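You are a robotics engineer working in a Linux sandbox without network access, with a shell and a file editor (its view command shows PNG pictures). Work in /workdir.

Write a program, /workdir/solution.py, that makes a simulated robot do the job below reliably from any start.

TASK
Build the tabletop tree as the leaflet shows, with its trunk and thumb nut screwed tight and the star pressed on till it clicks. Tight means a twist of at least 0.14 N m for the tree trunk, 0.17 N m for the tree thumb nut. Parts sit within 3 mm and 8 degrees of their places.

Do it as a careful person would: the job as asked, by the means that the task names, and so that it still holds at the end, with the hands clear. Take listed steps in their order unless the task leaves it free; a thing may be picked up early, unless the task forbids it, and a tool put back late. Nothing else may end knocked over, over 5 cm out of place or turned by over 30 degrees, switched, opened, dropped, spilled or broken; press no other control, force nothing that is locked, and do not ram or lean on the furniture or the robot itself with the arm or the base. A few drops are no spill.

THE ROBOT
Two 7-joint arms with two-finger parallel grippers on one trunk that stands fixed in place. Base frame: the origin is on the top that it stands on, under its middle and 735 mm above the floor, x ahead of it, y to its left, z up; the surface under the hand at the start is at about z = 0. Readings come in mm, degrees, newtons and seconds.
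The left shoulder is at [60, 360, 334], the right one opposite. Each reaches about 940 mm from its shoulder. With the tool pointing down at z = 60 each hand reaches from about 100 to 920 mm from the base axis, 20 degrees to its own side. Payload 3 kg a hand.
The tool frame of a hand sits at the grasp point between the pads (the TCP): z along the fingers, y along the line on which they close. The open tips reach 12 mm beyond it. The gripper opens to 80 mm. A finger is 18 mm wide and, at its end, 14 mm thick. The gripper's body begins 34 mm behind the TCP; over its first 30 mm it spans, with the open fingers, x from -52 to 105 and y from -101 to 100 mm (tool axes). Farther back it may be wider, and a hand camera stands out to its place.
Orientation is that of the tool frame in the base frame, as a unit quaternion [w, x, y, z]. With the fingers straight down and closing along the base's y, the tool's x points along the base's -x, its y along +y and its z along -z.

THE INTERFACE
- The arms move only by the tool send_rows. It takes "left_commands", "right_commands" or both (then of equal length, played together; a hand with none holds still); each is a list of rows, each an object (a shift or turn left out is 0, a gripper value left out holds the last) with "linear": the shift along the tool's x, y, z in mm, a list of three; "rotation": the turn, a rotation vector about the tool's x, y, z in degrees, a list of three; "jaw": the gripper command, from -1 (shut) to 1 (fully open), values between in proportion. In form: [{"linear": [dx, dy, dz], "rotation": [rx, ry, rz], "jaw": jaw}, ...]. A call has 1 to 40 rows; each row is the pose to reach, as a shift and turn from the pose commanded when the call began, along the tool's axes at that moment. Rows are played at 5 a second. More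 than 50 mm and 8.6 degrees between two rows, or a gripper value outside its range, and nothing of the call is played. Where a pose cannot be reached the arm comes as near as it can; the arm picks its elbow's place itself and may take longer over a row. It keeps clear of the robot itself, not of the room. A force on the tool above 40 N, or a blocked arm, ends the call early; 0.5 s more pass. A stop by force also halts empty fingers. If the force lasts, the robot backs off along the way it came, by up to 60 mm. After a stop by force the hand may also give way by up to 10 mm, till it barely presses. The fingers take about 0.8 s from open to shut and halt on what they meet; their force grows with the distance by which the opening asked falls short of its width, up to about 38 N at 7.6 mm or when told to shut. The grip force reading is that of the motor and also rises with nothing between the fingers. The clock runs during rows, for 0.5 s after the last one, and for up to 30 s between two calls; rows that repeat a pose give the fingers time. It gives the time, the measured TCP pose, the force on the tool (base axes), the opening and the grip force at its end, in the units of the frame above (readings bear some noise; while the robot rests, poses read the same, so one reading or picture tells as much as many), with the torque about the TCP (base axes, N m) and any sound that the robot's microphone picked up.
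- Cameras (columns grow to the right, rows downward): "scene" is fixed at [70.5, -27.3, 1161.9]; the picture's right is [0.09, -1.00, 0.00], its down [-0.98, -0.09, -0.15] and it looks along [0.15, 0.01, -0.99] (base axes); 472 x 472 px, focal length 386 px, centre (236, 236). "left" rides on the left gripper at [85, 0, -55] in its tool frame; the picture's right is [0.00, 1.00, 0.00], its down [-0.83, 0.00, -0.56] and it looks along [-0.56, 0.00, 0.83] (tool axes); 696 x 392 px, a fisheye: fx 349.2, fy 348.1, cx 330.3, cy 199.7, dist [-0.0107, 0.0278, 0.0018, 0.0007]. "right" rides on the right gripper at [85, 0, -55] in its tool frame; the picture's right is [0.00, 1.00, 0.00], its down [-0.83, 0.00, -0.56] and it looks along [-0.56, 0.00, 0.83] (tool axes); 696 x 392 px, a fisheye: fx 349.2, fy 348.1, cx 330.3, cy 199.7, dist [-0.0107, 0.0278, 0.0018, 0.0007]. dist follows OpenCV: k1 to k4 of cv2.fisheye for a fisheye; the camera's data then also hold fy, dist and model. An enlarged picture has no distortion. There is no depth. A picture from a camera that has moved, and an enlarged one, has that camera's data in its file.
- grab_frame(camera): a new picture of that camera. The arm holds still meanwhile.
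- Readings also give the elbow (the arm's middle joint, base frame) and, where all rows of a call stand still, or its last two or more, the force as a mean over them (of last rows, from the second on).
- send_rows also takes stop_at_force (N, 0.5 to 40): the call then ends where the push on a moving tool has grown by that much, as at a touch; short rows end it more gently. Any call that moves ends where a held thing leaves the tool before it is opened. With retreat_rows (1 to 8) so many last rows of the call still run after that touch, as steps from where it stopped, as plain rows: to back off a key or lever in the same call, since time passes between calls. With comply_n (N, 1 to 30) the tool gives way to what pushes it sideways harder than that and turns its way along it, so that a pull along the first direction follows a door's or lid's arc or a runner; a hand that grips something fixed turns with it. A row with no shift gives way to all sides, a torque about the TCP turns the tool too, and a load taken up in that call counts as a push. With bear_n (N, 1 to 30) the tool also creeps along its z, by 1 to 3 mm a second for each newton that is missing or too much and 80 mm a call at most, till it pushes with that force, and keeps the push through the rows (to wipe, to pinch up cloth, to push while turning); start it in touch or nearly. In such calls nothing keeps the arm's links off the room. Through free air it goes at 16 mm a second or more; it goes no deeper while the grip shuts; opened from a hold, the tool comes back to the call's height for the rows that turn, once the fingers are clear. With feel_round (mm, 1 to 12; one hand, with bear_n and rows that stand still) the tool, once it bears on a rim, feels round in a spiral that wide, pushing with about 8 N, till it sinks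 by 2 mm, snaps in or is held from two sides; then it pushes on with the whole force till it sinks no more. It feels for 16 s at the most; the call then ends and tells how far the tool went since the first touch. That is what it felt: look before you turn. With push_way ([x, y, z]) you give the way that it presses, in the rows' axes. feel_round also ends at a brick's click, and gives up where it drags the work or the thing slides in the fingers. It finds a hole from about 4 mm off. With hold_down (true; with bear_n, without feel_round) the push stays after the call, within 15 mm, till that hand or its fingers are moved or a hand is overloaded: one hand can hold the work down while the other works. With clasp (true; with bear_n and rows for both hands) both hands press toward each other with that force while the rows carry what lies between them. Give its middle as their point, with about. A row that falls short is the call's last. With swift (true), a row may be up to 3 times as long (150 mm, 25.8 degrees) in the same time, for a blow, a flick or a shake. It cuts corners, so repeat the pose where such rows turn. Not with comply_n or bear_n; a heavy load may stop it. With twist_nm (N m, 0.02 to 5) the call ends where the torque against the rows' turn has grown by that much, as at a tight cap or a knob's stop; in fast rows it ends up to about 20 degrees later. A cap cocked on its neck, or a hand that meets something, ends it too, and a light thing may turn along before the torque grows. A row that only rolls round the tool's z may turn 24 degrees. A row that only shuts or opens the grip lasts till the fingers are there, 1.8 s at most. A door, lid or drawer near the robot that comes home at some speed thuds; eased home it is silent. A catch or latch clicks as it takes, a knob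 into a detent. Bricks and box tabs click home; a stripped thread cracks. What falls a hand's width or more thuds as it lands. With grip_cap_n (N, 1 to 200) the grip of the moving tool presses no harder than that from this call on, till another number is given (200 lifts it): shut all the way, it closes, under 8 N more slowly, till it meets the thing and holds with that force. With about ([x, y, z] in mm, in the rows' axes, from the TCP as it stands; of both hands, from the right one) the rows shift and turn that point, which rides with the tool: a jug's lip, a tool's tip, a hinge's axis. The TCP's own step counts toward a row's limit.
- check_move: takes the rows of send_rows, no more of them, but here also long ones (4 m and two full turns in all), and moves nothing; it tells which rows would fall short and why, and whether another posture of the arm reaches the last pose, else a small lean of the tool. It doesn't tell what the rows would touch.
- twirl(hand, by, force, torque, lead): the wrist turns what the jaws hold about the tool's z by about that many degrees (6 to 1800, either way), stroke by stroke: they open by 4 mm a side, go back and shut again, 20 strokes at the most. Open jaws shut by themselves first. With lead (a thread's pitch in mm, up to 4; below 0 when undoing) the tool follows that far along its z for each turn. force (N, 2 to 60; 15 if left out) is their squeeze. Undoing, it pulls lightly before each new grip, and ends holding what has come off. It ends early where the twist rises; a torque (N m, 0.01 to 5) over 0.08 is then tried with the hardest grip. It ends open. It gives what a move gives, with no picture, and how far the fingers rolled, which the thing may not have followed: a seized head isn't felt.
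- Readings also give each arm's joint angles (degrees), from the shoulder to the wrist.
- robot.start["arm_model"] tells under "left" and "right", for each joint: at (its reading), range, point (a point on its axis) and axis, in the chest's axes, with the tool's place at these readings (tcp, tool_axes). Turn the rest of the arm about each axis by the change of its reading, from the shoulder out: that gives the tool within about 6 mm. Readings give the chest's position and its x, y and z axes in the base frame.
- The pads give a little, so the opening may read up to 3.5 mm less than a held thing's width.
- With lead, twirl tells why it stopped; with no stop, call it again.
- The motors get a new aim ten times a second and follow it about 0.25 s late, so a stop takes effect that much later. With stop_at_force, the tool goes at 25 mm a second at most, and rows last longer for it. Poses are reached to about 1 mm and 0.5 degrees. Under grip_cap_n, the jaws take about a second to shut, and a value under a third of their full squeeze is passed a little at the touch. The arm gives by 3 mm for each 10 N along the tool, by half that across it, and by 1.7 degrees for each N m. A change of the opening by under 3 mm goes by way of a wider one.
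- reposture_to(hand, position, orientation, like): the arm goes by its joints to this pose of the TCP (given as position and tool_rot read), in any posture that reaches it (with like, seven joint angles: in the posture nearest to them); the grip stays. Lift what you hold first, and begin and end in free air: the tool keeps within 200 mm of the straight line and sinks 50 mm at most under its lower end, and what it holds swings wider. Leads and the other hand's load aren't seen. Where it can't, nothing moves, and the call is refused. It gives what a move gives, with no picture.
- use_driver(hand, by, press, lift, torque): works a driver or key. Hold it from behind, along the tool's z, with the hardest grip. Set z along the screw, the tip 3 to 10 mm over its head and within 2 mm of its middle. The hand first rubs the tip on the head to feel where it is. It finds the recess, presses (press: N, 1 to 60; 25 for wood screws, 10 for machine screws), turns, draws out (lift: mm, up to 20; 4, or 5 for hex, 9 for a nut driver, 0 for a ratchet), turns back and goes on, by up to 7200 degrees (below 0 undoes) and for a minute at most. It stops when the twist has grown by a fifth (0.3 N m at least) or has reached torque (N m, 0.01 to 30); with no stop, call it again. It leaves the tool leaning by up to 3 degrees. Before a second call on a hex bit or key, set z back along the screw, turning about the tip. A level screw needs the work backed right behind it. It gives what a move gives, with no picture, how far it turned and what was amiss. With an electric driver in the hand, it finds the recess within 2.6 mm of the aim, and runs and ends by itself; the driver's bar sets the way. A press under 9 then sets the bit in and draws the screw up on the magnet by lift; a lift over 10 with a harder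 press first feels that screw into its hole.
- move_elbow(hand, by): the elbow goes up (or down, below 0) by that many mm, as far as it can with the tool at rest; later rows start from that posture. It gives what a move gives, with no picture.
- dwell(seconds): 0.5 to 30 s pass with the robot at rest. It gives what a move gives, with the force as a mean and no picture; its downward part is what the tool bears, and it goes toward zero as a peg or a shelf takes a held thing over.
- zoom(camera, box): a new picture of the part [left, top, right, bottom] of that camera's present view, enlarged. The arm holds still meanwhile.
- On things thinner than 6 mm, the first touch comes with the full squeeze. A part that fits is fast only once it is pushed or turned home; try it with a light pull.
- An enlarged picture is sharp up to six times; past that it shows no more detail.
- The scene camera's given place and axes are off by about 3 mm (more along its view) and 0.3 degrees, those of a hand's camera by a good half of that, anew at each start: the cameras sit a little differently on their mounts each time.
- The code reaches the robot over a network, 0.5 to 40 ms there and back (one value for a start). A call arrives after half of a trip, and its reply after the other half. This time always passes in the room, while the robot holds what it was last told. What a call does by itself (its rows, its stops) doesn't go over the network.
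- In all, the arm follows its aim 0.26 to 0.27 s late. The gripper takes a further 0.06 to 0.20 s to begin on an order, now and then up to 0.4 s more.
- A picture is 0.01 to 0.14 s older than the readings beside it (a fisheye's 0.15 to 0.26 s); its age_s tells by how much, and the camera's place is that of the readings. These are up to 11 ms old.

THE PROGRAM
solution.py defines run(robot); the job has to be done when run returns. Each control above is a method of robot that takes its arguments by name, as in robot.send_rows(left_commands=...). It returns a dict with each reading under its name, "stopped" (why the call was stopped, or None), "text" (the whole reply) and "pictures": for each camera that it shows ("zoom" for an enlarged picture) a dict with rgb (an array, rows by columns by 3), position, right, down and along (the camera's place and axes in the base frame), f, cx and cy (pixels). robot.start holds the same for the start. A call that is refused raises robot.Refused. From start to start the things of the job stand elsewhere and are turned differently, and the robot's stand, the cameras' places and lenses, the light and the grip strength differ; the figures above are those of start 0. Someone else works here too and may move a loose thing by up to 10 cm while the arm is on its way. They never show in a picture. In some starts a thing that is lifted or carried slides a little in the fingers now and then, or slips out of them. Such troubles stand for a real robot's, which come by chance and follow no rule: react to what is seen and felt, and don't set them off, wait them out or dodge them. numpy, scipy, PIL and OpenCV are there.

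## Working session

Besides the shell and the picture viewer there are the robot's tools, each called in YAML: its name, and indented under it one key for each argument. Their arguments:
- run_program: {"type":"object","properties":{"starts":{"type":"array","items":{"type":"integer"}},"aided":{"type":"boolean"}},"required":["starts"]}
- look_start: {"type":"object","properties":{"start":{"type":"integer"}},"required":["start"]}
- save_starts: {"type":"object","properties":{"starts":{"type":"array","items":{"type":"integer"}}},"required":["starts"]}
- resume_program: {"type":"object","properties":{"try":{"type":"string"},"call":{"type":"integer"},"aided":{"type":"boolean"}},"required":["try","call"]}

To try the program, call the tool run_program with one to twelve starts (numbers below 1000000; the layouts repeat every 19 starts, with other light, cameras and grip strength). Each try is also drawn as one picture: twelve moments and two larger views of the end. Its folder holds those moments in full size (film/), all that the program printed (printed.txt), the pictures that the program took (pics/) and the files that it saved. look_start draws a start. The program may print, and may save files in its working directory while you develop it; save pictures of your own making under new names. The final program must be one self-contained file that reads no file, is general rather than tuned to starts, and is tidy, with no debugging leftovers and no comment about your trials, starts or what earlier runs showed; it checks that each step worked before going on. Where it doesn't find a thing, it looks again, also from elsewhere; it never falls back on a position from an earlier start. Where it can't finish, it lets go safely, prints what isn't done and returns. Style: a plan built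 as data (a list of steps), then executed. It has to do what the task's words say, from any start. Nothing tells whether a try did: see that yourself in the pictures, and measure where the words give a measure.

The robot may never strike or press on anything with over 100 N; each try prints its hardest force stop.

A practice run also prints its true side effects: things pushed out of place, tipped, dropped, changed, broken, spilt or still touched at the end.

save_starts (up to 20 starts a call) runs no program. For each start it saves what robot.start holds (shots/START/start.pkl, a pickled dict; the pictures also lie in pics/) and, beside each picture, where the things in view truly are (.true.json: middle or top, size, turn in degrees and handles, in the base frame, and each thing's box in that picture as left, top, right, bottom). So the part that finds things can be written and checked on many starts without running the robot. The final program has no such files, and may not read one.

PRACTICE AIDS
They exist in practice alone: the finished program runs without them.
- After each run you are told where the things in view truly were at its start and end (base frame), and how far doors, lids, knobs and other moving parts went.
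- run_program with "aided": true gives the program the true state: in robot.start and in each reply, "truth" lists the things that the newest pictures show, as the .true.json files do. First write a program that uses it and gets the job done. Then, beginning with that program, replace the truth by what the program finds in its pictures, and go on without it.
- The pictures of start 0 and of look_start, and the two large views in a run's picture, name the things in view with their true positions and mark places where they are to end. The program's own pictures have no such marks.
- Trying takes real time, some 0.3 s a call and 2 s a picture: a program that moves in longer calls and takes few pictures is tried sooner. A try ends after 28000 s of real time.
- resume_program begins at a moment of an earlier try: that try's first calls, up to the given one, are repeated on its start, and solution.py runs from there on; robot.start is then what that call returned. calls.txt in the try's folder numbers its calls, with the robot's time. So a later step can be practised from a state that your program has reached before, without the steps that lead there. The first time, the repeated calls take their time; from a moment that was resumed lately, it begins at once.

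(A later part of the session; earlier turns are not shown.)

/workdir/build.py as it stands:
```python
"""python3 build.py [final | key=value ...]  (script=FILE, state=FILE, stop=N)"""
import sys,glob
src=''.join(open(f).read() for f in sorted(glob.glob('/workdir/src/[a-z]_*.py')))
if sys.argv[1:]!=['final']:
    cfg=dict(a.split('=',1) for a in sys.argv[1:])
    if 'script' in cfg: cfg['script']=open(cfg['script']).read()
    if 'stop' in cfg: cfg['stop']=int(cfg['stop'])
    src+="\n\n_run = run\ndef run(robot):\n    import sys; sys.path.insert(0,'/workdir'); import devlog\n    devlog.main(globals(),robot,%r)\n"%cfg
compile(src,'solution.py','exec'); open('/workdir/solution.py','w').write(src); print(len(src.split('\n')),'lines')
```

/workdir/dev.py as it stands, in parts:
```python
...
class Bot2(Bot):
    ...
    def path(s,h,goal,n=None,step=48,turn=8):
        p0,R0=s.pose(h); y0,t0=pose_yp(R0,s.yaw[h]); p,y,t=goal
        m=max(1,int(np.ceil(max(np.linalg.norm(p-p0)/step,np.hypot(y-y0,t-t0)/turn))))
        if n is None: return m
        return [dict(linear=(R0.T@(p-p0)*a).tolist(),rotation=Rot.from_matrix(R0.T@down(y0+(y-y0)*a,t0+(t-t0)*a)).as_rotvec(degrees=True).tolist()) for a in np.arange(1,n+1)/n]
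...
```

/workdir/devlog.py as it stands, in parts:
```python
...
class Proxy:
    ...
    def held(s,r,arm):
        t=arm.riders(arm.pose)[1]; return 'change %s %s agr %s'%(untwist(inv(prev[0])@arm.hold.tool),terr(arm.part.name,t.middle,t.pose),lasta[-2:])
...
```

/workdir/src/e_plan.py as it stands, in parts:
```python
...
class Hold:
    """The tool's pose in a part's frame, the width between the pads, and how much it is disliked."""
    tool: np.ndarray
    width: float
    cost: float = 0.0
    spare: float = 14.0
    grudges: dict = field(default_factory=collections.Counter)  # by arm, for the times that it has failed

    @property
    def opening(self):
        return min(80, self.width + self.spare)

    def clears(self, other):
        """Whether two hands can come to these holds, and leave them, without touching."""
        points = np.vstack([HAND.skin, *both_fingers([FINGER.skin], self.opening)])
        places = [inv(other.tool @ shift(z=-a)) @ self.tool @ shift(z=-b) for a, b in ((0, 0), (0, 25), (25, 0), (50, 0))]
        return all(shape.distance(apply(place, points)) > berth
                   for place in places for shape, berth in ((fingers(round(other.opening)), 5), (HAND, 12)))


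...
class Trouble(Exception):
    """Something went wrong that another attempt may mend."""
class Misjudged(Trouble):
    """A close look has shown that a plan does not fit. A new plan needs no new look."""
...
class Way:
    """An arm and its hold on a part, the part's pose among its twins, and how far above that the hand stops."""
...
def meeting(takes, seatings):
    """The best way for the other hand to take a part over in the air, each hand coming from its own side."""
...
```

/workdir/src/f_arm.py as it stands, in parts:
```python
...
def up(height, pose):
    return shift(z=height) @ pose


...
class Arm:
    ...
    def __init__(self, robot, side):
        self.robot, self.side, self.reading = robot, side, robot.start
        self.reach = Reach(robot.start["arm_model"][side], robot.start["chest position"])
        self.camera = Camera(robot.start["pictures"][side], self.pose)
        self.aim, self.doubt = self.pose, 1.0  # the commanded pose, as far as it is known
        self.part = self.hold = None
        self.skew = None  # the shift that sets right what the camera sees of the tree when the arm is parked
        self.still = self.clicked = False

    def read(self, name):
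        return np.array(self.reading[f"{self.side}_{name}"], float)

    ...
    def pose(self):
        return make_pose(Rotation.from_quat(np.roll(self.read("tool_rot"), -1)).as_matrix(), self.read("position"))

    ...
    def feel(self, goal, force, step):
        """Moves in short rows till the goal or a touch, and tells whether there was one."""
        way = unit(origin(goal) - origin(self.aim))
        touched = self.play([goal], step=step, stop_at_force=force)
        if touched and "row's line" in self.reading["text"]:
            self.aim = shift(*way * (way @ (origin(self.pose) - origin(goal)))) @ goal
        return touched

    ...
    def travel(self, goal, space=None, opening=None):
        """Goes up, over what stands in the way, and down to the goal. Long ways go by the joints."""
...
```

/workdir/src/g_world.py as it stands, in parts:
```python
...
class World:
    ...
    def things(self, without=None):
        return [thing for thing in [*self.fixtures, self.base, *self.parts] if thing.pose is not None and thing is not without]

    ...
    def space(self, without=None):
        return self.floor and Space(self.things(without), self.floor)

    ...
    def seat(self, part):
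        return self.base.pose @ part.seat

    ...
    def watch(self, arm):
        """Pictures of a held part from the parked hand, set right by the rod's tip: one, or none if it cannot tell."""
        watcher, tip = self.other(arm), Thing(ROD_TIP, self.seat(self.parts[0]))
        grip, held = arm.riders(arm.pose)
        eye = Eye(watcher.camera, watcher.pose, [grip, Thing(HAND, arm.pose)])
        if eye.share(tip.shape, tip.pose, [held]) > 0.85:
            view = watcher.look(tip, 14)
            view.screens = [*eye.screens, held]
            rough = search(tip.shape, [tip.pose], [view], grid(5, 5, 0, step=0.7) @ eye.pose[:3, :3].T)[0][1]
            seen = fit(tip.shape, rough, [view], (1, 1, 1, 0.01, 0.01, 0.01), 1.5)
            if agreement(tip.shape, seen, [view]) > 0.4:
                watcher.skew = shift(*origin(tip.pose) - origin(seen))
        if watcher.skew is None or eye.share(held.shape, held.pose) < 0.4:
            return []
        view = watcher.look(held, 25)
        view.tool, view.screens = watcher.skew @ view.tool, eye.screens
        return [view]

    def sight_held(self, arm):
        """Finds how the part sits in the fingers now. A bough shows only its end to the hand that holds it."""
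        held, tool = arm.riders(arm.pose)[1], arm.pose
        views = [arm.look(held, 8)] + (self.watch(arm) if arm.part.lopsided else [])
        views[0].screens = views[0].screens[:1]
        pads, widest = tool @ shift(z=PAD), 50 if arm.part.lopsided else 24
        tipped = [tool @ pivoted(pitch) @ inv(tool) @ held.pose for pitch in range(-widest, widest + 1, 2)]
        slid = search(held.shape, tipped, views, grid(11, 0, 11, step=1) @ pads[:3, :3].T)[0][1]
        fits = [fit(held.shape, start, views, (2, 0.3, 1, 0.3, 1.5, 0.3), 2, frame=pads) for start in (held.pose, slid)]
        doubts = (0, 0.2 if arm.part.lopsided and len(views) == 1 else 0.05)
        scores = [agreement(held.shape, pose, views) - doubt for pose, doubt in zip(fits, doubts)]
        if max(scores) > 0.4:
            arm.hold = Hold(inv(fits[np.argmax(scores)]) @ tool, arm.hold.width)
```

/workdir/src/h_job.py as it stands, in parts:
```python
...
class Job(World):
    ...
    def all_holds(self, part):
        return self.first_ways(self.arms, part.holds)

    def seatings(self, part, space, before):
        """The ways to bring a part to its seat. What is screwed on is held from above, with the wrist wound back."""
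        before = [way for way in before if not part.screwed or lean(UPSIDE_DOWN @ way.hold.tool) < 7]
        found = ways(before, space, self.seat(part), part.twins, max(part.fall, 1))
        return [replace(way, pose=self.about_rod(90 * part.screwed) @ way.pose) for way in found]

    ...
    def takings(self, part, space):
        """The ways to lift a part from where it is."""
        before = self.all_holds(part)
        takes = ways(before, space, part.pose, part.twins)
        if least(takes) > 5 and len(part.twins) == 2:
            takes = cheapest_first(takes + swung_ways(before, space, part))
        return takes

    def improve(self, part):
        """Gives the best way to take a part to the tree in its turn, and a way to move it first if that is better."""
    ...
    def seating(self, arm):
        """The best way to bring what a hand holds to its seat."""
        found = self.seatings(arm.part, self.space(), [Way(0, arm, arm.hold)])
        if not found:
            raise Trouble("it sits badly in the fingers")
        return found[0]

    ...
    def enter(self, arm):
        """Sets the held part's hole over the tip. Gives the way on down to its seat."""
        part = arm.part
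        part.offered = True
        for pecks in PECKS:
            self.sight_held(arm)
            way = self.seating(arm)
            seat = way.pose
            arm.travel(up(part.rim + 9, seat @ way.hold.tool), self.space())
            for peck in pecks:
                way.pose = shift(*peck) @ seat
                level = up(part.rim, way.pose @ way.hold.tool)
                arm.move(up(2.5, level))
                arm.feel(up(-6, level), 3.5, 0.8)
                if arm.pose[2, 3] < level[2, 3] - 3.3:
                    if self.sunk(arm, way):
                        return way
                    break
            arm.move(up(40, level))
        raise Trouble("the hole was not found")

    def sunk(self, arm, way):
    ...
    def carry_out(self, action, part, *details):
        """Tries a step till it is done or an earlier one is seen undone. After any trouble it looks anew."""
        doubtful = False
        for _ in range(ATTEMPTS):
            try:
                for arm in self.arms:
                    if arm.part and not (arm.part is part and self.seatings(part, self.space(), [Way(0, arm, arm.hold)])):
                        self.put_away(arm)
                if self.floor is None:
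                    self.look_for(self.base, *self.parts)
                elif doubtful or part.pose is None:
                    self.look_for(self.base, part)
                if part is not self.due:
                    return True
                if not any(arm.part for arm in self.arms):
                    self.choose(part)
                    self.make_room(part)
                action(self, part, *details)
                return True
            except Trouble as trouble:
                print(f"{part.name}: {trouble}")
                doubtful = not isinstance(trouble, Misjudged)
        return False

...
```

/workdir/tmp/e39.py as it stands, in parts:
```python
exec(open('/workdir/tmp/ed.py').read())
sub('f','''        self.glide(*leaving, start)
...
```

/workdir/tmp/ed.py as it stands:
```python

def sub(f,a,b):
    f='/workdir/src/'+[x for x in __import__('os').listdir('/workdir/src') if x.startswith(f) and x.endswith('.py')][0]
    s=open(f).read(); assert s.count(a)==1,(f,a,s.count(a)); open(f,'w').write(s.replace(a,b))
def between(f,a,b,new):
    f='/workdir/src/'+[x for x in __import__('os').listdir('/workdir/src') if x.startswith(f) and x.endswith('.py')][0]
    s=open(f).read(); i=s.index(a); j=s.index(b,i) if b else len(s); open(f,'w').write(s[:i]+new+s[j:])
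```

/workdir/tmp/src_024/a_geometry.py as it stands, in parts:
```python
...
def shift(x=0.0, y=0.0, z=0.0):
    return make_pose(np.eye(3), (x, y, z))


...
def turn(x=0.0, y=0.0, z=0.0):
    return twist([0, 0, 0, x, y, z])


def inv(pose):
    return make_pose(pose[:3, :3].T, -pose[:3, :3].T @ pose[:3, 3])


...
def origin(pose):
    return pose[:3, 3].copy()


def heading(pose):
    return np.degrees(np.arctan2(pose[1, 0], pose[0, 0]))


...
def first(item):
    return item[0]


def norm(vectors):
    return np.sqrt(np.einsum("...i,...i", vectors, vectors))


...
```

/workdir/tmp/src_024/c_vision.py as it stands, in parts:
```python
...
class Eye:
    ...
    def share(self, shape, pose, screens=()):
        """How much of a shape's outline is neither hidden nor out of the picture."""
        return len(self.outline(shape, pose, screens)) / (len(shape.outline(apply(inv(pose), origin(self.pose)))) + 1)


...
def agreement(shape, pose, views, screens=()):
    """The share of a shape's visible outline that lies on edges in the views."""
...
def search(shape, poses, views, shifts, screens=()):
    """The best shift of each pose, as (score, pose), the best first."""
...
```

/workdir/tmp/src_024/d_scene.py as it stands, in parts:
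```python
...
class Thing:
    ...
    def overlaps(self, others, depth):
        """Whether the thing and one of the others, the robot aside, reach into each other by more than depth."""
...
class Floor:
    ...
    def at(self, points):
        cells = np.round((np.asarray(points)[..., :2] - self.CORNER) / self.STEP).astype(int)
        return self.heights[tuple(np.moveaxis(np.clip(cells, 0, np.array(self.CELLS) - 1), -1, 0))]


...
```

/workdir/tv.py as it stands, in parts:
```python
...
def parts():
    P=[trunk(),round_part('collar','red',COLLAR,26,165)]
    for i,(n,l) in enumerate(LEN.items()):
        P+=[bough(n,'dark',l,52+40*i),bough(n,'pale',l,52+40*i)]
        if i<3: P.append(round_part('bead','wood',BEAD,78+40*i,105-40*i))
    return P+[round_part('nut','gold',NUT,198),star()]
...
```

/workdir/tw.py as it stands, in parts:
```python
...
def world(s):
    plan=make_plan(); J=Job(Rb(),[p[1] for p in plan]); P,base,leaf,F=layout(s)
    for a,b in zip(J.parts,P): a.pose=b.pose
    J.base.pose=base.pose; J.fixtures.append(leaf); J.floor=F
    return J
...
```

```bash
cd /workdir; grep -v -e zoom -e dwell runs/026_start221/log.txt | cut -c6- | sed -e 's/\[cpu [0-9.]*\] //' -e 's/  */ /g' | cut -c1-170
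```

```text
 1114 STEP 12 shortest pale bough (after call 0)
 1115 #1 send_ l n3 p[334.6, -207.8, 147.6] F[0.2, -0.6, -0.1] Tz-0.04 gap12.9 q[102, 6, 56, -146] 
 1120 #2 repos l n0 p[545.4, 230.4, 434.3] F[0.5, 0.3, -0.1] Tz0.00 gap12.9 q[94, 5, 104, 13] 
 1121 #3 send_ l n2 p[545.4, 230.1, 434.3] F[-0.2, 0.4, 0.0] Tz-0.03 gap12.9 q[94, 5, 104, 13] 
 1124 #7 repos l n0 p[305.3, 230.1, 434.1] F[-0.3, 1.2, 0.1] Tz0.02 gap12.9 q[135, 13, 105, 13] 
 1125 #8 send_ l n2 p[305.7, 230.2, 434.6] F[-0.8, -0.3, 0.4] Tz0.01 gap12.9 q[135, 13, 105, 13] 
 1128 #12 repos l n0 p[329.9, 370.4, 700.3] F[0.2, -1.2, 0.0] Tz0.00 gap12.9 q[94, 0, 120, -2] 
 1131 #13 repos r n0 p[545.5, -229.9, 436.0] F[-0.5, 1.1, 0.6] Tz0.01 gap23.5 q[94, 5, 104, 13] 
 1132 #14 send_ r n2 p[544.6, -230.4, 435.3] F[0.1, 0.1, 0.1] Tz-0.02 gap80.1 q[94, 5, 104, 13] 
 1135 #18 repos r n0 p[304.3, -230.7, 436.2] F[0.4, -0.2, 0.0] Tz0.02 gap80.1 q[135, 13, 105, 13] 
 1136 #19 send_ r n2 p[305.5, -230.8, 435.8] F[-0.1, -0.7, -0.7] Tz-0.01 gap80.1 q[135, 13, 105, 14] 
 1137 find_tree base [421.3 40.6 22. ] y0.0 no truth
 1137 check_top due shortest pale bough
 1137 look_for base [421. 41. 22.] | shortest pale bough None | thumb nut [ 399. -111. 14.] | star [ 270. -141. 45.]
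 1140 #23 repos r n0 p[330.2, -370.4, 700.1] F[-1.2, 0.4, -0.6] Tz0.05 gap80.1 q[94, 0, 120, -2] 
 1141 #24 send_ r n2 p[330.2, -369.6, 699.6] F[-0.1, 0.3, -0.1] Tz0.00 gap80.1 q[94, 0, 120, -2] 
 1143 #25 repos l n0 p[462.4, 223.5, 479.6] F[0.9, 0.9, -0.3] Tz-0.02 gap12.9 q[125, 1, 78, 17] 
 1145 #26 repos l n0 p[393.8, 125.7, 242.2] F[0.4, 0.1, 0.3] Tz-0.03 gap12.9 q[157, 2, 35, 36] 
 1147 #29 send_ l n3 p[393.9, 125.4, 308.4] F[0.6, 0.4, 0.2] Tz-0.03 gap12.9 q[152, 4, 47, 33] 
 1149 #30 repos l n0 p[393.8, -44.5, 315.7] F[-0.2, 0.1, -0.2] Tz0.00 gap12.9 q[130, -10, 50, 58] 
 1150 #31 send_ l n3 p[392.7, -43.0, 243.2] F[0.7, -0.2, 0.2] Tz0.01 gap12.9 q[135, -13, 40, 62] 
 1151 sight_tip base [421.5 40.7 22.7] y0.0 err [ 0.5 -0.3 -4.3] yaw 89.0 tilt 0.0/0 tyaw -89.0 agr [0.72, 0.17] trunk err [ 0.5 -0.3 0.2] yaw -21.0 tilt 0.0/0
 1151 watch 0 skew None agr [0.17]
 1151 sight_held change [ 15.7 -0. -2.6 -0.1 -31.2 0. ] err [ 9.8 0.1 -1.2] yaw 0.2 tilt 31.0/35 agr [0.31, 0.76]
 1154 #35 send_ l n4 p[394.3, -42.2, 359.8] F[0.5, -0.4, 0.0] Tz-0.01 gap12.9 q[126, -9, 56, 57] 
 1159 #36 repos l n0 p[464.3, 40.7, 348.1] F[0.2, 0.5, -0.7] Tz-0.03 gap12.9 q[94, 20, 106, -151] 
 1161 #37 send_ l n4 p[466.5, 40.9, 246.9] F[-0.2, 0.1, 6.1] Tz0.01 gap13.0 q[102, 20, 94, -155] 
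 1162 #38 send_ l n2 p[466.5, 40.9, 240.4] F[2.5, 0.5, 7.8] Tz0.00 gap12.9 q[102, 20, 93, -155] 
 1164 #39 send_ l n11 stop_=3.5 p[466.0, 40.6, 232.5] F[1.0, -0.6, 6.1] Tz-0.03 gap12.9 q[102, 20, 92, -156] 
 1165 watch 0 skew None agr [0.76]
 1165 sight_held change [-1.6 -0. -0.5 -0. -0.6 0. ] err [-11.3 -0.7 -13.6] yaw 0.1 tilt 0.4/25 agr [0.49, 0.66]
 1165 sunk True
 1165 enter left c0.2 hold[-43.3 -0. 16.8 0.1 -41.2 -0. ] w14 at[421.5 40.7 183.7] short0 peck [0. 0. 0.]
 1168 #42 send_ l n26 stop_=3 p[466.0, 40.9, 223.1] F[0.6, -0.1, -0.1] Tz0.00 gap13.0 q[103, 20, 91, -156] ST 11 (left hand): FORCE
 1171 #43 send_ l n10 p[465.3, 40.1, 222.7] F[-0.7, -0.7, 2.4] Tz0.07 gap13.0 q[103, 20, 91, -156] 
 1172 #44 send_ l n18 stop_=3 p[465.6, 40.5, 222.8] F[0.5, 0.6, 0.9] Tz-0.01 gap13.0 q[103, 20, 91, -156] ST 3 (left hand): FORCE
 1175 #45 send_ l n10 p[465.7, 40.3, 222.6] F[-0.2, 0.0, 3.6] Tz-0.03 gap13.0 q[103, 20, 91, -156] 
 1176 #46 send_ l n18 stop_=3 p[465.9, 40.3, 222.3] F[-0.1, 0.1, 1.1] Tz0.03 gap13.0 q[103, 20, 91, -156] ST 4 (left hand): FORCE
 1178 #47 send_ l n10 p[466.9, 40.2, 222.6] F[-0.1, -0.2, 2.8] Tz-0.02 gap13.0 q[103, 19, 91, -156] 
 1180 #48 send_ l n17 stop_=3 p[466.8, 40.4, 222.3] F[0.0, 0.1, 0.9] Tz0.03 gap13.0 q[103, 19, 91, -156] ST 3 (left hand): FORCE
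 1182 #49 send_ l n10 p[466.0, 40.4, 222.4] F[-0.3, 0.6, 4.3] Tz-0.05 gap13.0 q[103, 19, 91, -156] 
 1183 #50 send_ l n17 stop_=3 p[466.0, 40.4, 222.1] F[0.2, -0.7, -0.2] Tz0.00 gap13.0 q[103, 19, 91, -156] ST 3 (left hand): FORCE
 1186 #51 send_ l n10 p[466.0, 40.4, 222.2] F[-0.6, 0.2, 3.7] Tz0.03 gap13.0 q[103, 19, 91, -156] 
 1186 lower False left 17.7
 1187 #52 send_ l n1 p[466.2, 40.3, 221.2] F[-0.8, 0.4, -0.5] Tz0.03 gap23.0 q[103, 19, 91, -156] heard: thud
 1188 #53 send_ l n4 p[466.6, 21.5, 240.6] F[-0.4, 0.6, 0.0] Tz0.00 gap23.0 q[100, 20, 93, -153] 
 1191 #56 send_ l n2 p[465.4, 61.1, 241.9] F[-0.1, 0.5, 0.7] Tz0.02 gap23.0 q[104, 18, 93, -156] 
 1192 find_on_rod False shortest pale bough None miss None like [0.19, 0.14]
 1193 #59 send_ l n2 p[465.2, 82.4, 279.0] F[-0.4, 0.1, 0.1] Tz-0.01 gap23.0 q[105, 18, 96, -157] 
 1196 #62 send_ l n3 p[462.7, 0.3, 276.8] F[-0.5, 0.3, 0.5] Tz0.03 gap23.0 q[95, 20, 97, -150] 
 1197 find_on_rod False shortest pale bough None miss None like [0.24, 0.24]
 1197 PRINT shortest pale bough: it is not on the tree
 1202 #65 repos l n0 p[480.9, 17.0, 434.5] F[0.0, 0.2, 0.2] Tz0.01 gap23.0 q[83, 5, 107, 12] 
 1203 #66 send_ l n2 p[479.6, 16.6, 434.1] F[-0.3, 0.1, -0.3] Tz0.01 gap80.2 q[84, 6, 107, 12] 
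 1207 #70 repos l n0 p[357.6, 282.6, 434.2] F[0.3, 0.0, -0.1] Tz0.00 gap80.2 q[134, -9, 97, -42] 
 1208 #71 send_ l n2 p[357.8, 282.2, 434.3] F[-0.2, -0.4, -0.4] Tz0.02 gap80.2 q[134, -9, 97, -42] 
 1211 #75 repos l n0 p[550.4, 144.9, 434.7] F[0.4, -0.7, 0.1] Tz-0.01 gap80.2 q[104, -22, 86, -65] 
 1212 #76 send_ l n2 p[550.5, 145.1, 434.3] F[-0.1, -0.2, -0.4] Tz-0.01 gap80.2 q[104, -22, 86, -65] 
 1216 #80 repos l n0 p[330.1, 370.6, 700.0] F[-0.1, 0.4, -0.4] Tz0.01 gap80.2 q[94, 0, 120, -2] 
 1216 #81 send_ l n2 p[329.9, 369.3, 700.1] F[1.1, 0.6, 0.0] Tz0.03 gap80.2 q[93, 0, 121, -2] 
 1219 #82 repos r n0 p[480.3, -16.6, 435.1] F[-0.3, -0.3, 0.7] Tz-0.01 gap80.1 q[84, 5, 107, 13] 
 1220 #83 send_ r n2 p[479.6, -17.7, 437.0] F[-0.5, 1.1, 0.2] Tz-0.03 gap80.1 q[84, 5, 107, 13] 
 1223 #87 repos r n0 p[358.3, -283.2, 435.8] F[-0.7, 0.3, 0.2] Tz-0.03 gap80.1 q[134, -9, 97, -43] 
 1224 #88 send_ r n2 p[357.8, -281.7, 435.6] F[-0.2, -0.1, -0.7] Tz0.02 gap80.1 q[134, -9, 97, -42] 
 1227 #92 repos r n0 p[550.8, -145.5, 436.0] F[-0.9, 0.9, 0.4] Tz0.02 gap80.1 q[104, -22, 86, -65] 
 1228 #93 send_ r n2 p[550.6, -146.3, 435.9] F[-1.4, 0.7, 0.2] Tz0.00 gap80.1 q[104, -22, 86, -65] 
 1229 find_tree base [421.5 40.7 22.7] y0.0 no truth
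 1229 check_top due shortest pale bough
 1229 look_for base [422. 41. 23.] | shortest pale bough [553. 105. 16.] | thumb nut [ 398. -112. 14.] | star [ 270. -141. 45.]
 1229 improve shortest pale bough: take None / put None
 1229 HANDOVER
 1229 hand_over TROUBLE no way to take it
 1229 PRINT shortest pale bough: no way to take it
 1239 #97 repos r n0 p[330.2, -370.1, 700.1] F[-0.6, -0.6, -0.7] Tz0.00 gap80.1 q[94, 0, 120, -2] 
 1240 #98 send_ r n2 p[330.1, -370.0, 699.7] F[0.5, -0.5, 0.1] Tz0.01 gap80.1 q[93, 0, 121, -2] 
 1242 #99 repos l n0 p[398.8, 172.4, 434.6] F[0.7, -0.2, 0.4] Tz-0.04 gap80.2 q[136, 29, 80, 77] 
 1243 #100 send_ l n2 p[398.7, 172.0, 434.6] F[0.2, -0.1, 0.2] Tz0.00 gap80.2 q[136, 29, 80, 77] 
 1248 #104 repos l n0 p[401.0, -112.3, 434.4] F[-0.2, -0.1, 0.1] Tz-0.02 gap80.2 q[84, -19, 98, -48] 
 1249 #105 send_ l n2 p[401.0, -112.3, 434.6] F[0.4, 0.3, 0.3] Tz-0.02 gap80.2 q[84, -19, 98, -48] 
 1254 #109 repos l n0 p[342.2, 236.3, 434.3] F[0.4, -1.2, 0.0] Tz0.04 gap80.2 q[137, 22, 96, 46] 
 1254 #110 send_ l n2 p[343.4, 235.6, 434.4] F[-0.1, 0.9, -0.8] Tz0.02 gap80.2 q[137, 22, 96, 46] 
 1258 #114 repos l n0 p[330.2, 370.5, 699.8] F[-0.4, 0.0, -0.1] Tz0.01 gap80.2 q[94, 0, 120, -2] 
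 1261 #115 repos r n0 p[398.5, -171.6, 436.3] F[0.4, -0.4, 1.0] Tz-0.03 gap80.1 q[136, 29, 80, 78] 
 1262 #116 send_ r n2 p[398.5, -171.7, 436.5] F[-0.5, 0.4, 0.2] Tz0.00 gap80.1 q[136, 29, 80, 78] 
 1266 #120 repos r n0 p[401.6, 111.8, 435.4] F[0.5, 0.7, -0.3] Tz0.00 gap80.1 q[84, -19, 98, -48] 
 1268 #121 send_ r n2 p[401.7, 112.0, 436.3] F[-0.3, -0.5, 0.1] Tz0.03 gap80.1 q[84, -20, 98, -48] 
 1272 #125 repos r n0 p[341.6, -236.1, 436.3] F[0.9, 0.1, 0.6] Tz-0.02 gap80.1 q[137, 22, 97, 46] 
 1273 #126 send_ r n2 p[342.3, -235.0, 435.6] F[0.1, -0.6, 0.2] Tz0.01 gap80.1 q[137, 22, 97, 46] 
 1274 find_tree base [421.5 40.7 22.7] y0.0 no truth
 1274 check_top due shortest pale bough
 1274 look_for base [422. 41. 23.] | shortest pale bough [554. 106. 16.] | thumb nut [ 398. -112. 14.] | star [ 270. -140. 45.]
 1274 improve shortest pale bough: take None / put None
 1274 HANDOVER
 1274 hand_over TROUBLE no way to take it
 1274 PRINT shortest pale bough: no way to take it
 1284 #130 repos r n0 p[330.2, -370.1, 700.4] F[-0.1, 0.4, -0.8] Tz0.02 gap80.1 q[94, 0, 120, -2] 
 1285 #131 send_ r n2 p[330.2, -369.8, 699.0] F[0.6, -0.6, -0.5] Tz-0.02 gap80.1 q[94, 0, 120, -2] 
 1287 #132 repos l n0 p[545.6, 229.6, 434.9] F[0.4, 0.2, -0.4] Tz0.00 gap80.2 q[94, 5, 104, 13] 
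 1288 #133 send_ l n2 p[545.5, 229.9, 435.2] F[0.2, -0.2, -0.3] Tz-0.02 gap80.2 q[94, 5, 104, 13] 
 1291 #137 repos l n0 p[305.1, 229.8, 434.3] F[0.4, 0.2, 0.4] Tz0.01 gap80.2 q[135, 13, 105, 13] 
 1292 #138 send_ l n2 p[305.8, 231.0, 435.2] F[0.0, 0.1, 1.2] Tz0.00 gap80.2 q[135, 13, 105, 13] 
 1296 #142 repos l n0 p[330.4, 369.9, 699.7] F[0.1, 0.6, -0.4] Tz0.02 gap80.2 q[94, 0, 120, -2] 
 1296 #143 send_ l n2 p[329.7, 370.4, 699.6] F[-0.5, -0.3, -0.3] Tz0.01 gap80.2 q[94, 0, 120, -2] 
 1299 #144 repos r n0 p[544.9, -230.2, 435.7] F[-0.2, 0.2, 0.3] Tz-0.02 gap80.1 q[94, 5, 104, 13] 
 1300 #145 send_ r n2 p[544.9, -230.1, 435.8] F[0.2, -0.1, -1.3] Tz0.00 gap80.1 q[94, 5, 104, 13] 
 1303 #149 repos r n0 p[304.5, -230.7, 436.1] F[1.2, 0.6, -1.3] Tz0.00 gap80.1 q[135, 13, 105, 13] 
 1304 #150 send_ r n2 p[304.6, -230.5, 435.9] F[0.9, -0.2, 1.0] Tz-0.03 gap80.1 q[135, 13, 105, 13] 
 1305 find_tree base [421.5 40.7 22.7] y0.0 no truth
 1305 check_top due shortest pale bough
 1305 look_for base [422. 41. 23.] | shortest pale bough [553. 105. 16.] | thumb nut [ 398. -111. 14.] | star [ 269. -142. 45.]
 1305 improve shortest pale bough: take None / put None
 1305 HANDOVER
 1305 hand_over TROUBLE no way to take it
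 1305 PRINT shortest pale bough: no way to take it
 1315 #154 repos r n0 p[329.6, -370.2, 700.7] F[-0.4, 0.5, 0.0] Tz0.02 gap80.1 q[94, 0, 120, -2] 
 1316 #155 send_ r n2 p[330.3, -369.3, 699.3] F[-0.6, -0.1, -0.2] Tz0.00 gap80.1 q[94, 0, 120, -2] 
 1319 #156 repos l n0 p[480.2, 17.0, 434.2] F[-1.2, -0.6, -1.1] Tz0.01 gap80.2 q[84, 5, 107, 12] 
 1320 #157 send_ l n2 p[480.6, 16.2, 434.2] F[0.4, -0.1, -0.6] Tz-0.01 gap80.2 q[83, 5, 107, 13] 
 1324 #161 repos l n0 p[358.0, 282.0, 434.4] F[-0.7, -0.1, 0.1] Tz0.01 gap80.2 q[134, -9, 97, -42] 
 1325 #162 send_ l n2 p[358.0, 281.7, 434.4] F[0.8, -0.5, -0.3] Tz-0.01 gap80.2 q[134, -9, 97, -42] 
 1328 #166 repos l n0 p[550.3, 144.7, 434.1] F[0.0, -0.8, -0.7] Tz-0.03 gap80.2 q[104, -22, 86, -65] 
 1329 #167 send_ l n2 p[551.0, 145.9, 434.4] F[-0.8, 0.6, -0.4] Tz-0.01 gap80.2 q[104, -22, 86, -65] 
 1332 #171 repos l n0 p[330.2, 370.4, 700.5] F[0.1, 0.5, 0.0] Tz0.02 gap80.2 q[94, 0, 120, -2] 
 1335 #172 repos r n0 p[479.1, -16.8, 435.5] F[0.3, -0.1, 0.2] Tz0.01 gap80.1 q[84, 5, 107, 13] 
 1336 #173 send_ r n2 p[480.5, -18.5, 435.7] F[-0.8, -0.2, 0.8] Tz0.01 gap80.1 q[84, 5, 106, 13] 
 1339 #177 repos r n0 p[357.9, -283.5, 435.7] F[-0.6, -0.1, 0.4] Tz0.04 gap80.1 q[134, -9, 97, -43] 
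 1340 #178 send_ r n2 p[357.1, -282.0, 437.0] F[0.2, -0.9, 0.4] Tz-0.01 gap80.1 q[134, -9, 98, -42] 
 1343 #182 repos r n0 p[551.4, -145.4, 436.1] F[0.8, 0.6, 0.4] Tz-0.03 gap80.1 q[103, -22, 86, -65] 
 1344 #183 send_ r n2 p[550.2, -146.3, 435.8] F[-0.3, 1.5, -0.7] Tz0.00 gap80.1 q[104, -22, 86, -65] 
 1345 find_tree base [421.5 40.7 22.7] y0.0 no truth
 1345 check_top due shortest pale bough
 1345 look_for base [422. 41. 23.] | shortest pale bough [552. 106. 16.] | thumb nut [ 397. -112. 14.] | star [ 269. -141. 45.]
 1345 improve shortest pale bough: take None / put None
 1345 HANDOVER
 1345 hand_over TROUBLE no way to take it
 1345 PRINT shortest pale bough: no way to take it
 1355 #187 repos r n0 p[329.6, -370.2, 700.4] F[-0.5, 0.2, -0.4] Tz0.00 gap80.1 q[94, 0, 120, -2] 
 1356 #188 send_ r n2 p[330.5, -369.2, 699.4] F[-0.7, -0.4, 0.4] Tz0.00 gap80.1 q[94, 0, 120, -2] 
 1358 #189 repos l n0 p[398.9, 172.1, 434.1] F[0.9, 0.0, 0.1] Tz-0.03 gap80.2 q[136, 29, 80, 77] 
 1360 #190 send_ l n2 p[398.9, 172.2, 434.2] F[-0.3, -0.7, 0.1] Tz0.04 gap80.2 q[136, 30, 80, 78] 
 1364 #194 repos l n0 p[401.0, -112.5, 434.0] F[1.0, -0.7, -0.9] Tz0.00 gap80.2 q[84, -19, 98, -48] 
 1366 #195 send_ l n2 p[401.3, -112.5, 434.9] F[-0.9, 0.6, -0.9] Tz0.00 gap80.2 q[84, -19, 98, -48] 
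 1370 #199 repos l n0 p[343.0, 236.2, 434.8] F[0.8, -0.6, 0.2] Tz0.03 gap80.2 q[137, 22, 97, 46] 
 1371 #200 send_ l n2 p[343.1, 236.0, 434.7] F[-0.5, 0.2, 0.4] Tz0.02 gap80.2 q[137, 22, 97, 46] 
 1374 #204 repos l n0 p[330.2, 370.2, 700.1] F[0.0, -0.1, 0.6] Tz-0.01 gap80.2 q[94, 0, 120, -2] 
 1375 #205 send_ l n2 p[330.3, 369.9, 700.0] F[-0.3, 0.4, 0.1] Tz0.00 gap80.2 q[94, 0, 120, -2] 
 1378 #206 repos r n0 p[397.7, -171.8, 436.5] F[-0.4, -0.3, -0.6] Tz0.02 gap80.1 q[136, 29, 80, 78] 
 1379 #207 send_ r n2 p[397.7, -171.9, 436.7] F[0.2, -0.4, -0.4] Tz0.03 gap80.1 q[136, 29, 80, 78] 
 1384 #211 repos r n0 p[401.8, 112.0, 436.0] F[0.4, -0.4, 0.2] Tz0.00 gap80.1 q[83, -19, 98, -48] 
 1385 #212 send_ r n2 p[401.1, 112.1, 435.9] F[-0.2, 0.9, -0.3] Tz-0.02 gap80.1 q[84, -20, 98, -48] 
 1388 #216 repos r n0 p[412.8, -104.1, 458.7] F[0.0, 0.2, -0.4] Tz-0.01 gap80.1 q[110, 1, 98, -1] 
 1390 #217 repos r n0 p[341.7, -236.2, 435.6] F[-0.1, -0.2, 0.0] Tz-0.01 gap80.1 q[137, 22, 97, 46] 
 1391 #218 send_ r n2 p[342.3, -235.0, 436.6] F[0.5, 0.1, -1.2] Tz0.00 gap80.1 q[137, 22, 97, 46] 
 1392 find_tree base [421.5 40.7 22.7] y0.0 no truth
 1392 check_top due shortest pale bough
 1392 look_for base [422. 41. 23.] | shortest pale bough [553. 107. 16.] | thumb nut [ 399. -112. 14.] | star [ 270. -140. 45.]
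 1392 improve shortest pale bough: take None / put None
 1392 HANDOVER
 1392 hand_over TROUBLE no way to take it
 1392 PRINT shortest pale bough: no way to take it
 1403 #222 repos r n0 p[330.0, -369.7, 700.3] F[0.5, 0.6, 0.8] Tz0.01 gap80.1 q[94, 0, 120, -2] 
 1404 #223 send_ r n2 p[329.5, -370.6, 699.8] F[-0.3, 0.0, -0.2] Tz-0.01 gap80.1 q[94, 0, 120, -2] 
 1406 #224 repos l n0 p[545.9, 229.5, 434.3] F[0.1, 0.3, -0.4] Tz-0.01 gap80.2 q[94, 5, 104, 13] 
 1407 #225 send_ l n2 p[545.9, 230.9, 434.5] F[0.3, 0.0, 0.2] Tz0.02 gap80.2 q[94, 5, 104, 13] 
 1410 #229 repos l n0 p[305.0, 230.3, 434.1] F[0.8, 0.5, 0.0] Tz0.02 gap80.2 q[135, 13, 105, 13] 
 1411 #230 send_ l n2 p[306.0, 229.8, 434.8] F[-0.6, -0.6, -0.3] Tz-0.02 gap80.2 q[135, 13, 105, 13] 
 1414 #234 repos l n0 p[329.7, 370.7, 700.1] F[0.3, 0.4, 0.9] Tz0.02 gap80.2 q[94, 0, 120, -2] 
 1415 #235 send_ l n2 p[330.3, 369.0, 700.2] F[-0.3, -0.9, 0.3] Tz0.03 gap80.2 q[94, 0, 120, -2] 
 1417 #236 repos r n0 p[545.1, -230.2, 436.0] F[-0.6, 0.1, 0.9] Tz0.00 gap80.1 q[94, 5, 104, 13] 
 1418 #237 send_ r n2 p[545.0, -230.3, 435.9] F[0.3, 0.1, 0.3] Tz0.00 gap80.1 q[94, 5, 104, 13] 
 1422 #241 repos r n0 p[304.4, -230.6, 435.8] F[1.2, 0.4, 0.2] Tz0.00 gap80.1 q[135, 13, 105, 13] 
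 1423 #242 send_ r n2 p[304.7, -230.5, 435.8] F[0.8, -0.1, 0.2] Tz-0.02 gap80.1 q[135, 13, 105, 13] 
 1424 find_tree base [421.5 40.7 22.7] y0.0 no truth
 1424 check_top due shortest pale bough
 1424 look_for base [422. 41. 23.] | shortest pale bough [552. 106. 16.] | thumb nut [ 398. -112. 14.] | star [ 270. -140. 45.]
 1424 improve shortest pale bough: take None / put None
 1424 HANDOVER
 1424 hand_over TROUBLE no way to take it
 1424 PRINT shortest pale bough: no way to take it
 1433 #246 repos r n0 p[330.3, -370.4, 700.1] F[1.0, -0.8, -0.1] Tz-0.03 gap80.1 q[94, 0, 120, -2] 
 1434 #247 send_ r n2 p[329.6, -370.4, 699.2] F[-0.5, -0.5, -0.7] Tz-0.02 gap80.1 q[94, 0, 120, -2] 
 1437 #248 repos l n0 p[480.4, 17.4, 434.7] F[-1.0, 0.1, -0.1] Tz0.02 gap80.2 q[84, 5, 107, 12] 
 1438 #249 send_ l n2 p[480.1, 16.0, 433.7] F[0.4, 0.2, -0.8] Tz0.00 gap80.2 q[84, 5, 107, 13] 
 1442 #253 repos l n0 p[357.5, 282.4, 434.8] F[1.2, -0.7, -0.4] Tz-0.01 gap80.2 q[134, -9, 97, -42] 
 1443 #254 send_ l n2 p[358.3, 281.9, 434.4] F[-0.3, 0.1, 0.0] Tz0.02 gap80.2 q[134, -9, 97, -42] 
 1446 #258 repos l n0 p[550.3, 144.4, 434.0] F[-0.1, 0.2, 0.2] Tz0.00 gap80.2 q[104, -22, 86, -65] 
 1447 #259 send_ l n2 p[550.6, 145.7, 435.4] F[-0.6, -0.3, 0.4] Tz-0.02 gap80.2 q[104, -22, 86, -65] 
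 1450 #263 repos l n0 p[329.9, 370.3, 700.1] F[-0.2, 0.5, 0.4] Tz0.05 gap80.2 q[94, 0, 120, -2] 
 1451 #264 send_ l n2 p[329.9, 369.5, 699.9] F[-0.4, -0.3, 0.2] Tz0.03 gap80.2 q[94, 0, 120, -2] 
 1454 #265 repos r n0 p[480.1, -16.6, 435.1] F[0.0, 0.0, -0.7] Tz-0.03 gap80.1 q[83, 5, 107, 13] 
 1455 #266 send_ r n2 p[479.7, -17.4, 437.1] F[-0.4, 0.2, -0.2] Tz0.02 gap80.1 q[84, 5, 107, 13] 
 1458 #270 repos r n0 p[357.7, -282.3, 435.9] F[0.4, 0.2, 0.0] Tz0.01 gap80.1 q[134, -9, 97, -42] 
 1459 #271 send_ r n2 p[357.7, -282.5, 435.6] F[-0.7, -0.5, 0.6] Tz-0.01 gap80.1 q[134, -9, 98, -42] 
 1462 #275 repos r n0 p[550.9, -145.6, 435.4] F[-0.2, -0.1, 1.6] Tz0.02 gap80.1 q[104, -22, 86, -65] 
 1463 #276 send_ r n2 p[551.0, -145.5, 436.2] F[0.1, -0.2, 0.1] Tz0.01 gap80.1 q[104, -22, 86, -65] 
 1464 find_tree base [421.5 40.7 22.7] y0.0 no truth
 1464 check_top due shortest pale bough
 1464 look_for base [422. 41. 23.] | shortest pale bough [552. 106. 16.] | thumb nut [ 397. -111. 14.] | star [ 269. -140. 45.]
 1464 improve shortest pale bough: take None / put None
 1464 HANDOVER
 1464 hand_over TROUBLE no way to take it
 1464 PRINT shortest pale bough: no way to take it
 1464 carry_out False
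 1464 END cpu 71 rss 336
```

```bash
cd /workdir; cat > tmp/t33.py <<'EOF'
import re,glob,numpy as np
n1=n2=0; low=[]
for f in sorted(glob.glob('runs/02[0-4]_*/log.txt')):
    L=open(f).read().split('\n'); d=f.split('/')[1]; last=None; w=None; step=0
    for i,l in enumerate(L):
        m=re.search(r'STEP (\d+)',l)
        if m: step=int(m.group(1))
        if ' watch ' in l: w=l.split('] ')[1][0]; n1+=w=='0'; n2+=w=='1'
        if ' watch ' in l and w=='0': low.append((d[-3:],step,'one'))
        if 'sight_held' in l and 'agr' in l and d>'022':
            a=eval(l.split('agr ')[1])
            if max(a)<0.55: low.append((d[-3:],step,a))
        m=re.search(r' sight \[cpu.*?\] (.*?) \[(.*?)\]',l)
        if m: last=(m.group(1),np.array(m.group(2).split(),float))
        if 'PRINT' in l and 'left the fingers' in l:
            c=[x for x in L[:i] if '  #' in x and ' p[' in x][-2:]
            nx=next((x for x in L[i:] if 'look_for [' in x),'')
            m=re.search(re.escape(last[0])+r' (\[.*?\]|None)',nx)
            print(d,last[0],last[1].round(),'->',m and m.group(1),[re.search(r'#\d+ (\w+) .*p(\[.*?\])',x).groups() for x in c])
print(n1,n2,low)
EOF
python3 tmp/t33.py
```

```text
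021_start41 trunk [ 540. -240.  108.] -> [ 528. -227.  107.] [('send_', '[540.1, -240.1, 268.2]'), ('repos', '[463.7, -176.4, 268.0]')]
022_start161 longest pale bough [ 391. -357.   22.] -> [ 399. -354.   22.] [('send_', '[440.1, -334.4, 46.7]'), ('send_', '[440.7, -335.0, 104.8]')]
022_start52 long dark bough [170.  85.  22.] -> [258. 107.  16.] [('send_', '[187.0, 75.5, 46.9]'), ('send_', '[197.5, 74.3, 333.6]')]
022_start52 long dark bough [259. 108.  16.] -> [228.  82.  16.] [('send_', '[219.3, 99.0, 44.9]'), ('send_', '[224.6, 69.5, 176.1]')]
022_start52 long pale bough [ 265. -280.   22.] -> [ 277. -281.   22.] [('send_', '[311.7, -278.2, 45.8]'), ('send_', '[292.7, -242.2, 98.1]')]
022_start72 long dark bough [476. 279.  22.] -> [541.  95.  16.] [('send_', '[475.7, 219.7, 101.4]'), ('repos', '[508.6, -72.4, 252.6]')]
024_start211 long dark bough [610. 335.  22.] -> [599. 327.  22.] [('send_', '[563.2, 298.6, 46.4]'), ('send_', '[562.8, 296.5, 241.1]')]
44 211 [('113', 8, 'one'), ('113', 8, 'one'), ('134', 8, 'one'), ('134', 8, 'one'), ('161', 8, 'one'), ('161', 8, 'one'), ('161', 12, 'one'), ('161', 12, 'one'), ('200', 8, 'one'), ('200', 8, 'one'), ('200', 9, 'one'), ('200', 9, 'one'), ('200', 12, 'one'), ('200', 12, 'one'), ('t32', 8, 'one'), ('t32', 8, 'one'), ('t32', 11, 'one'), ('t32', 11, 'one'), ('t32', 12, [0.41, 0.41]), ('t52', 8, 'one'), ('t52', 8, 'one'), ('t93', 8, 'one'), ('t93', 8, 'one'), ('t93', 8, 'one'), ('210', 8, 'one'), ('210', 8, 'one'), ('210', 8, 'one'), ('210', 12, 'one'), ('214', 8, 'one'), ('214', 8, 'one'), ('214', 8, 'one'), ('216', 8, 'one'), ('216', 8, 'one'), ('216', 9, [0.54, 0.54]), ('216', 12, 'one'), ('216', 12, 'one'), ('222', 8, 'one'), ('222', 8, 'one'), ('222', 11, 'one'), ('222', 11, 'one'), ('224', 8, 'one'), ('224', 8, 'one'),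 ('225', 8, 'one'), ('225', 8, 'one'), ('225', 9, [0.52, 0.52]), ('225', 12, 'one'), ('225', 12, 'one')]
```

```bash
cd /workdir; cat > tmp/e40.py <<'EOF'
exec(open('/workdir/tmp/ed.py').read())
sub('e','''    spare: float = 14.0
''','''    spare: float = 14.0
    sure: bool = True  # false once the part has moved in the fingers by an amount that could not be told
''')
sub('f','''        self.skew = None  # the shift''','''        self.skew = shift()  # the shift''')
sub('g','if watcher.skew is None or eye.share(held.shape, held.pose) < 0.4:','if eye.share(held.shape, held.pose) < 0.4:')
between('g','        doubts = (0, 0.2',None,'''        endwise = arm.part.lopsided and len(views) == 1
        kept, moved = (agreement(held.shape, pose, views) for pose in fits)
        moved -= 0.2 if endwise else 0.05
        if max(kept, moved) > 0.4:
            sure = not endwise or (arm.hold.sure and kept > moved)
            arm.hold = Hold(inv(fits[int(moved > kept)]) @ tool, arm.hold.width, sure=sure)
        elif arm.part.lopsided:
            arm.hold = replace(arm.hold, sure=False)


''')
sub('h','''        if not found:
            raise Trouble("it sits badly in the fingers")
''','''        if not found or not arm.hold.sure:
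            arm.hold = replace(arm.hold, sure=False)
            raise Misjudged("it sits badly in the fingers")
''')
sub('h','''            arm.travel(up(part.rim + 9, seat @ way.hold.tool), self.space())
            for peck in pecks:
                way.pose = shift(*peck) @ seat
                level = up(part.rim, way.pose @ way.hold.tool)
''','''            level = up(part.rim, seat @ way.hold.tool)
            arm.travel(up(24, level), self.space())
            for peck in [] if arm.feel(up(6, level), 4, 3) else pecks:
                way.pose = shift(*peck) @ seat
                level = up(part.rim, way.pose @ way.hold.tool)
''')
sub('h','''        raise Trouble("the hole was not found")
''','''        arm.hold = replace(arm.hold, sure=False)
        raise Trouble("the hole was not found")
''')
sub('h','''                    if arm.part and not (arm.part is part and self.seatings(part, self.space(), [Way(0, arm, arm.hold)])):
''','''                    if arm.part and not (arm.part is part and arm.hold.sure):
''')
EOF
python3 tmp/e40.py; python3 build.py final
cat > tmp/t34.py <<'EOF'
"""coverage of dropped poses"""
import sys; sys.path.insert(0,'/workdir')
exec(open('/workdir/tw.py').read())
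rng=np.random.default_rng(int(sys.argv[1]))
def plan_ok(J,p):
    t,put=J.improve(p)
    if t: return 'T'
    if put: return 'P'
    S=J.space(p); tk=J.takings(p,S)
    if not tk: return 'none'
    return 'H' if meeting(tk[:40],J.seatings(p,S,J.all_holds(p))) else 'nomeet'
def sample(J,k):
    for q in J.parts[:k]: q.placed=True; q.pose=J.seat(q)
    p=J.parts[k]; bx,by,_=origin(J.base.pose)
    while 1:
        xy=np.array([rng.uniform(bx-230,bx+165),by+rng.uniform(-330,330)]); r=rng.choice(len(p.rests),p=None if len(p.rests)<3 else [.25,.7,.05])
        p.pose=shift(*xy,J.floor.at(np.r_[xy,0])%80)@turn(z=rng.uniform(0,360))@p.rests[r]
        if not p.overlaps(J.things(p),0.2) and norm(xy-(bx,by))>80: return p,r,xy-(bx,by)
if __name__=='__main__':
  t0=time.time(); W={n:world(n) for n in (0,2,5,12,16)}; first={n:[p.pose for p in W[n].parts] for n in W}; C=collections.Counter()
  while time.time()-t0<float(sys.argv[2]):
    n=rng.choice(list(W)); J=W[n]
    for p,f in zip(J.parts,first[n]): p.pose,p.placed=f,False
    k=int(rng.integers(0,15)); p,r,d=sample(J,k); res=plan_ok(J,p); C[res]+=1
    if res in('none','nomeet'): print(n,p.name,'rest',r,d.round(),'yaw %.0f'%heading(p.pose@inv(p.rests[r])),res,flush=True)
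  print(C)
EOF
python3 tmp/t34.py 1 90 > tmp/o1.txt & python3 tmp/t34.py 2 90; wait; cat tmp/o1.txt
```

```text
2072 lines
16 thumb nut rest 1 [-44. 128.] yaw 38 nomeet
5 bead rest 1 [  44. -106.] yaw 78 none
0 star rest 1 [-213. -135.] yaw -26 none
5 collar rest 1 [-207.  318.] yaw 115 none
2 trunk rest 1 [-76. -88.] yaw 2 none
2 bead rest 1 [-184.  309.] yaw -20 none
12 bead rest 1 [-135. -229.] yaw 141 none
12 trunk rest 1 [  52. -173.] yaw 27 none
0 thumb nut rest 1 [-134.  -21.] yaw 69 none
5 bead rest 1 [-12.  87.] yaw -17 none
0 longest dark bough rest 1 [-220. -298.] yaw -43 none
Counter({'T': 23, 'H': 20, 'none': 10, 'P': 9, 'nomeet': 1})
2 collar rest 1 [ 16. 183.] yaw -30 nomeet
5 thumb nut rest 1 [  31. -168.] yaw 76 nomeet
12 thumb nut rest 1 [-205.  215.] yaw 59 nomeet
0 long dark bough rest 1 [-228. -157.] yaw 38 none
5 bead rest 1 [-106. -123.] yaw -10 none
5 thumb nut rest 1 [ 82. 171.] yaw -145 nomeet
12 bead rest 0 [-223. -130.] yaw -0 none
5 long dark bough rest 1 [-180.  202.] yaw 64 none
16 bead rest 1 [  51. -187.] yaw -165 none
Counter({'T': 20, 'H': 19, 'P': 5, 'none': 5, 'nomeet': 4})
```

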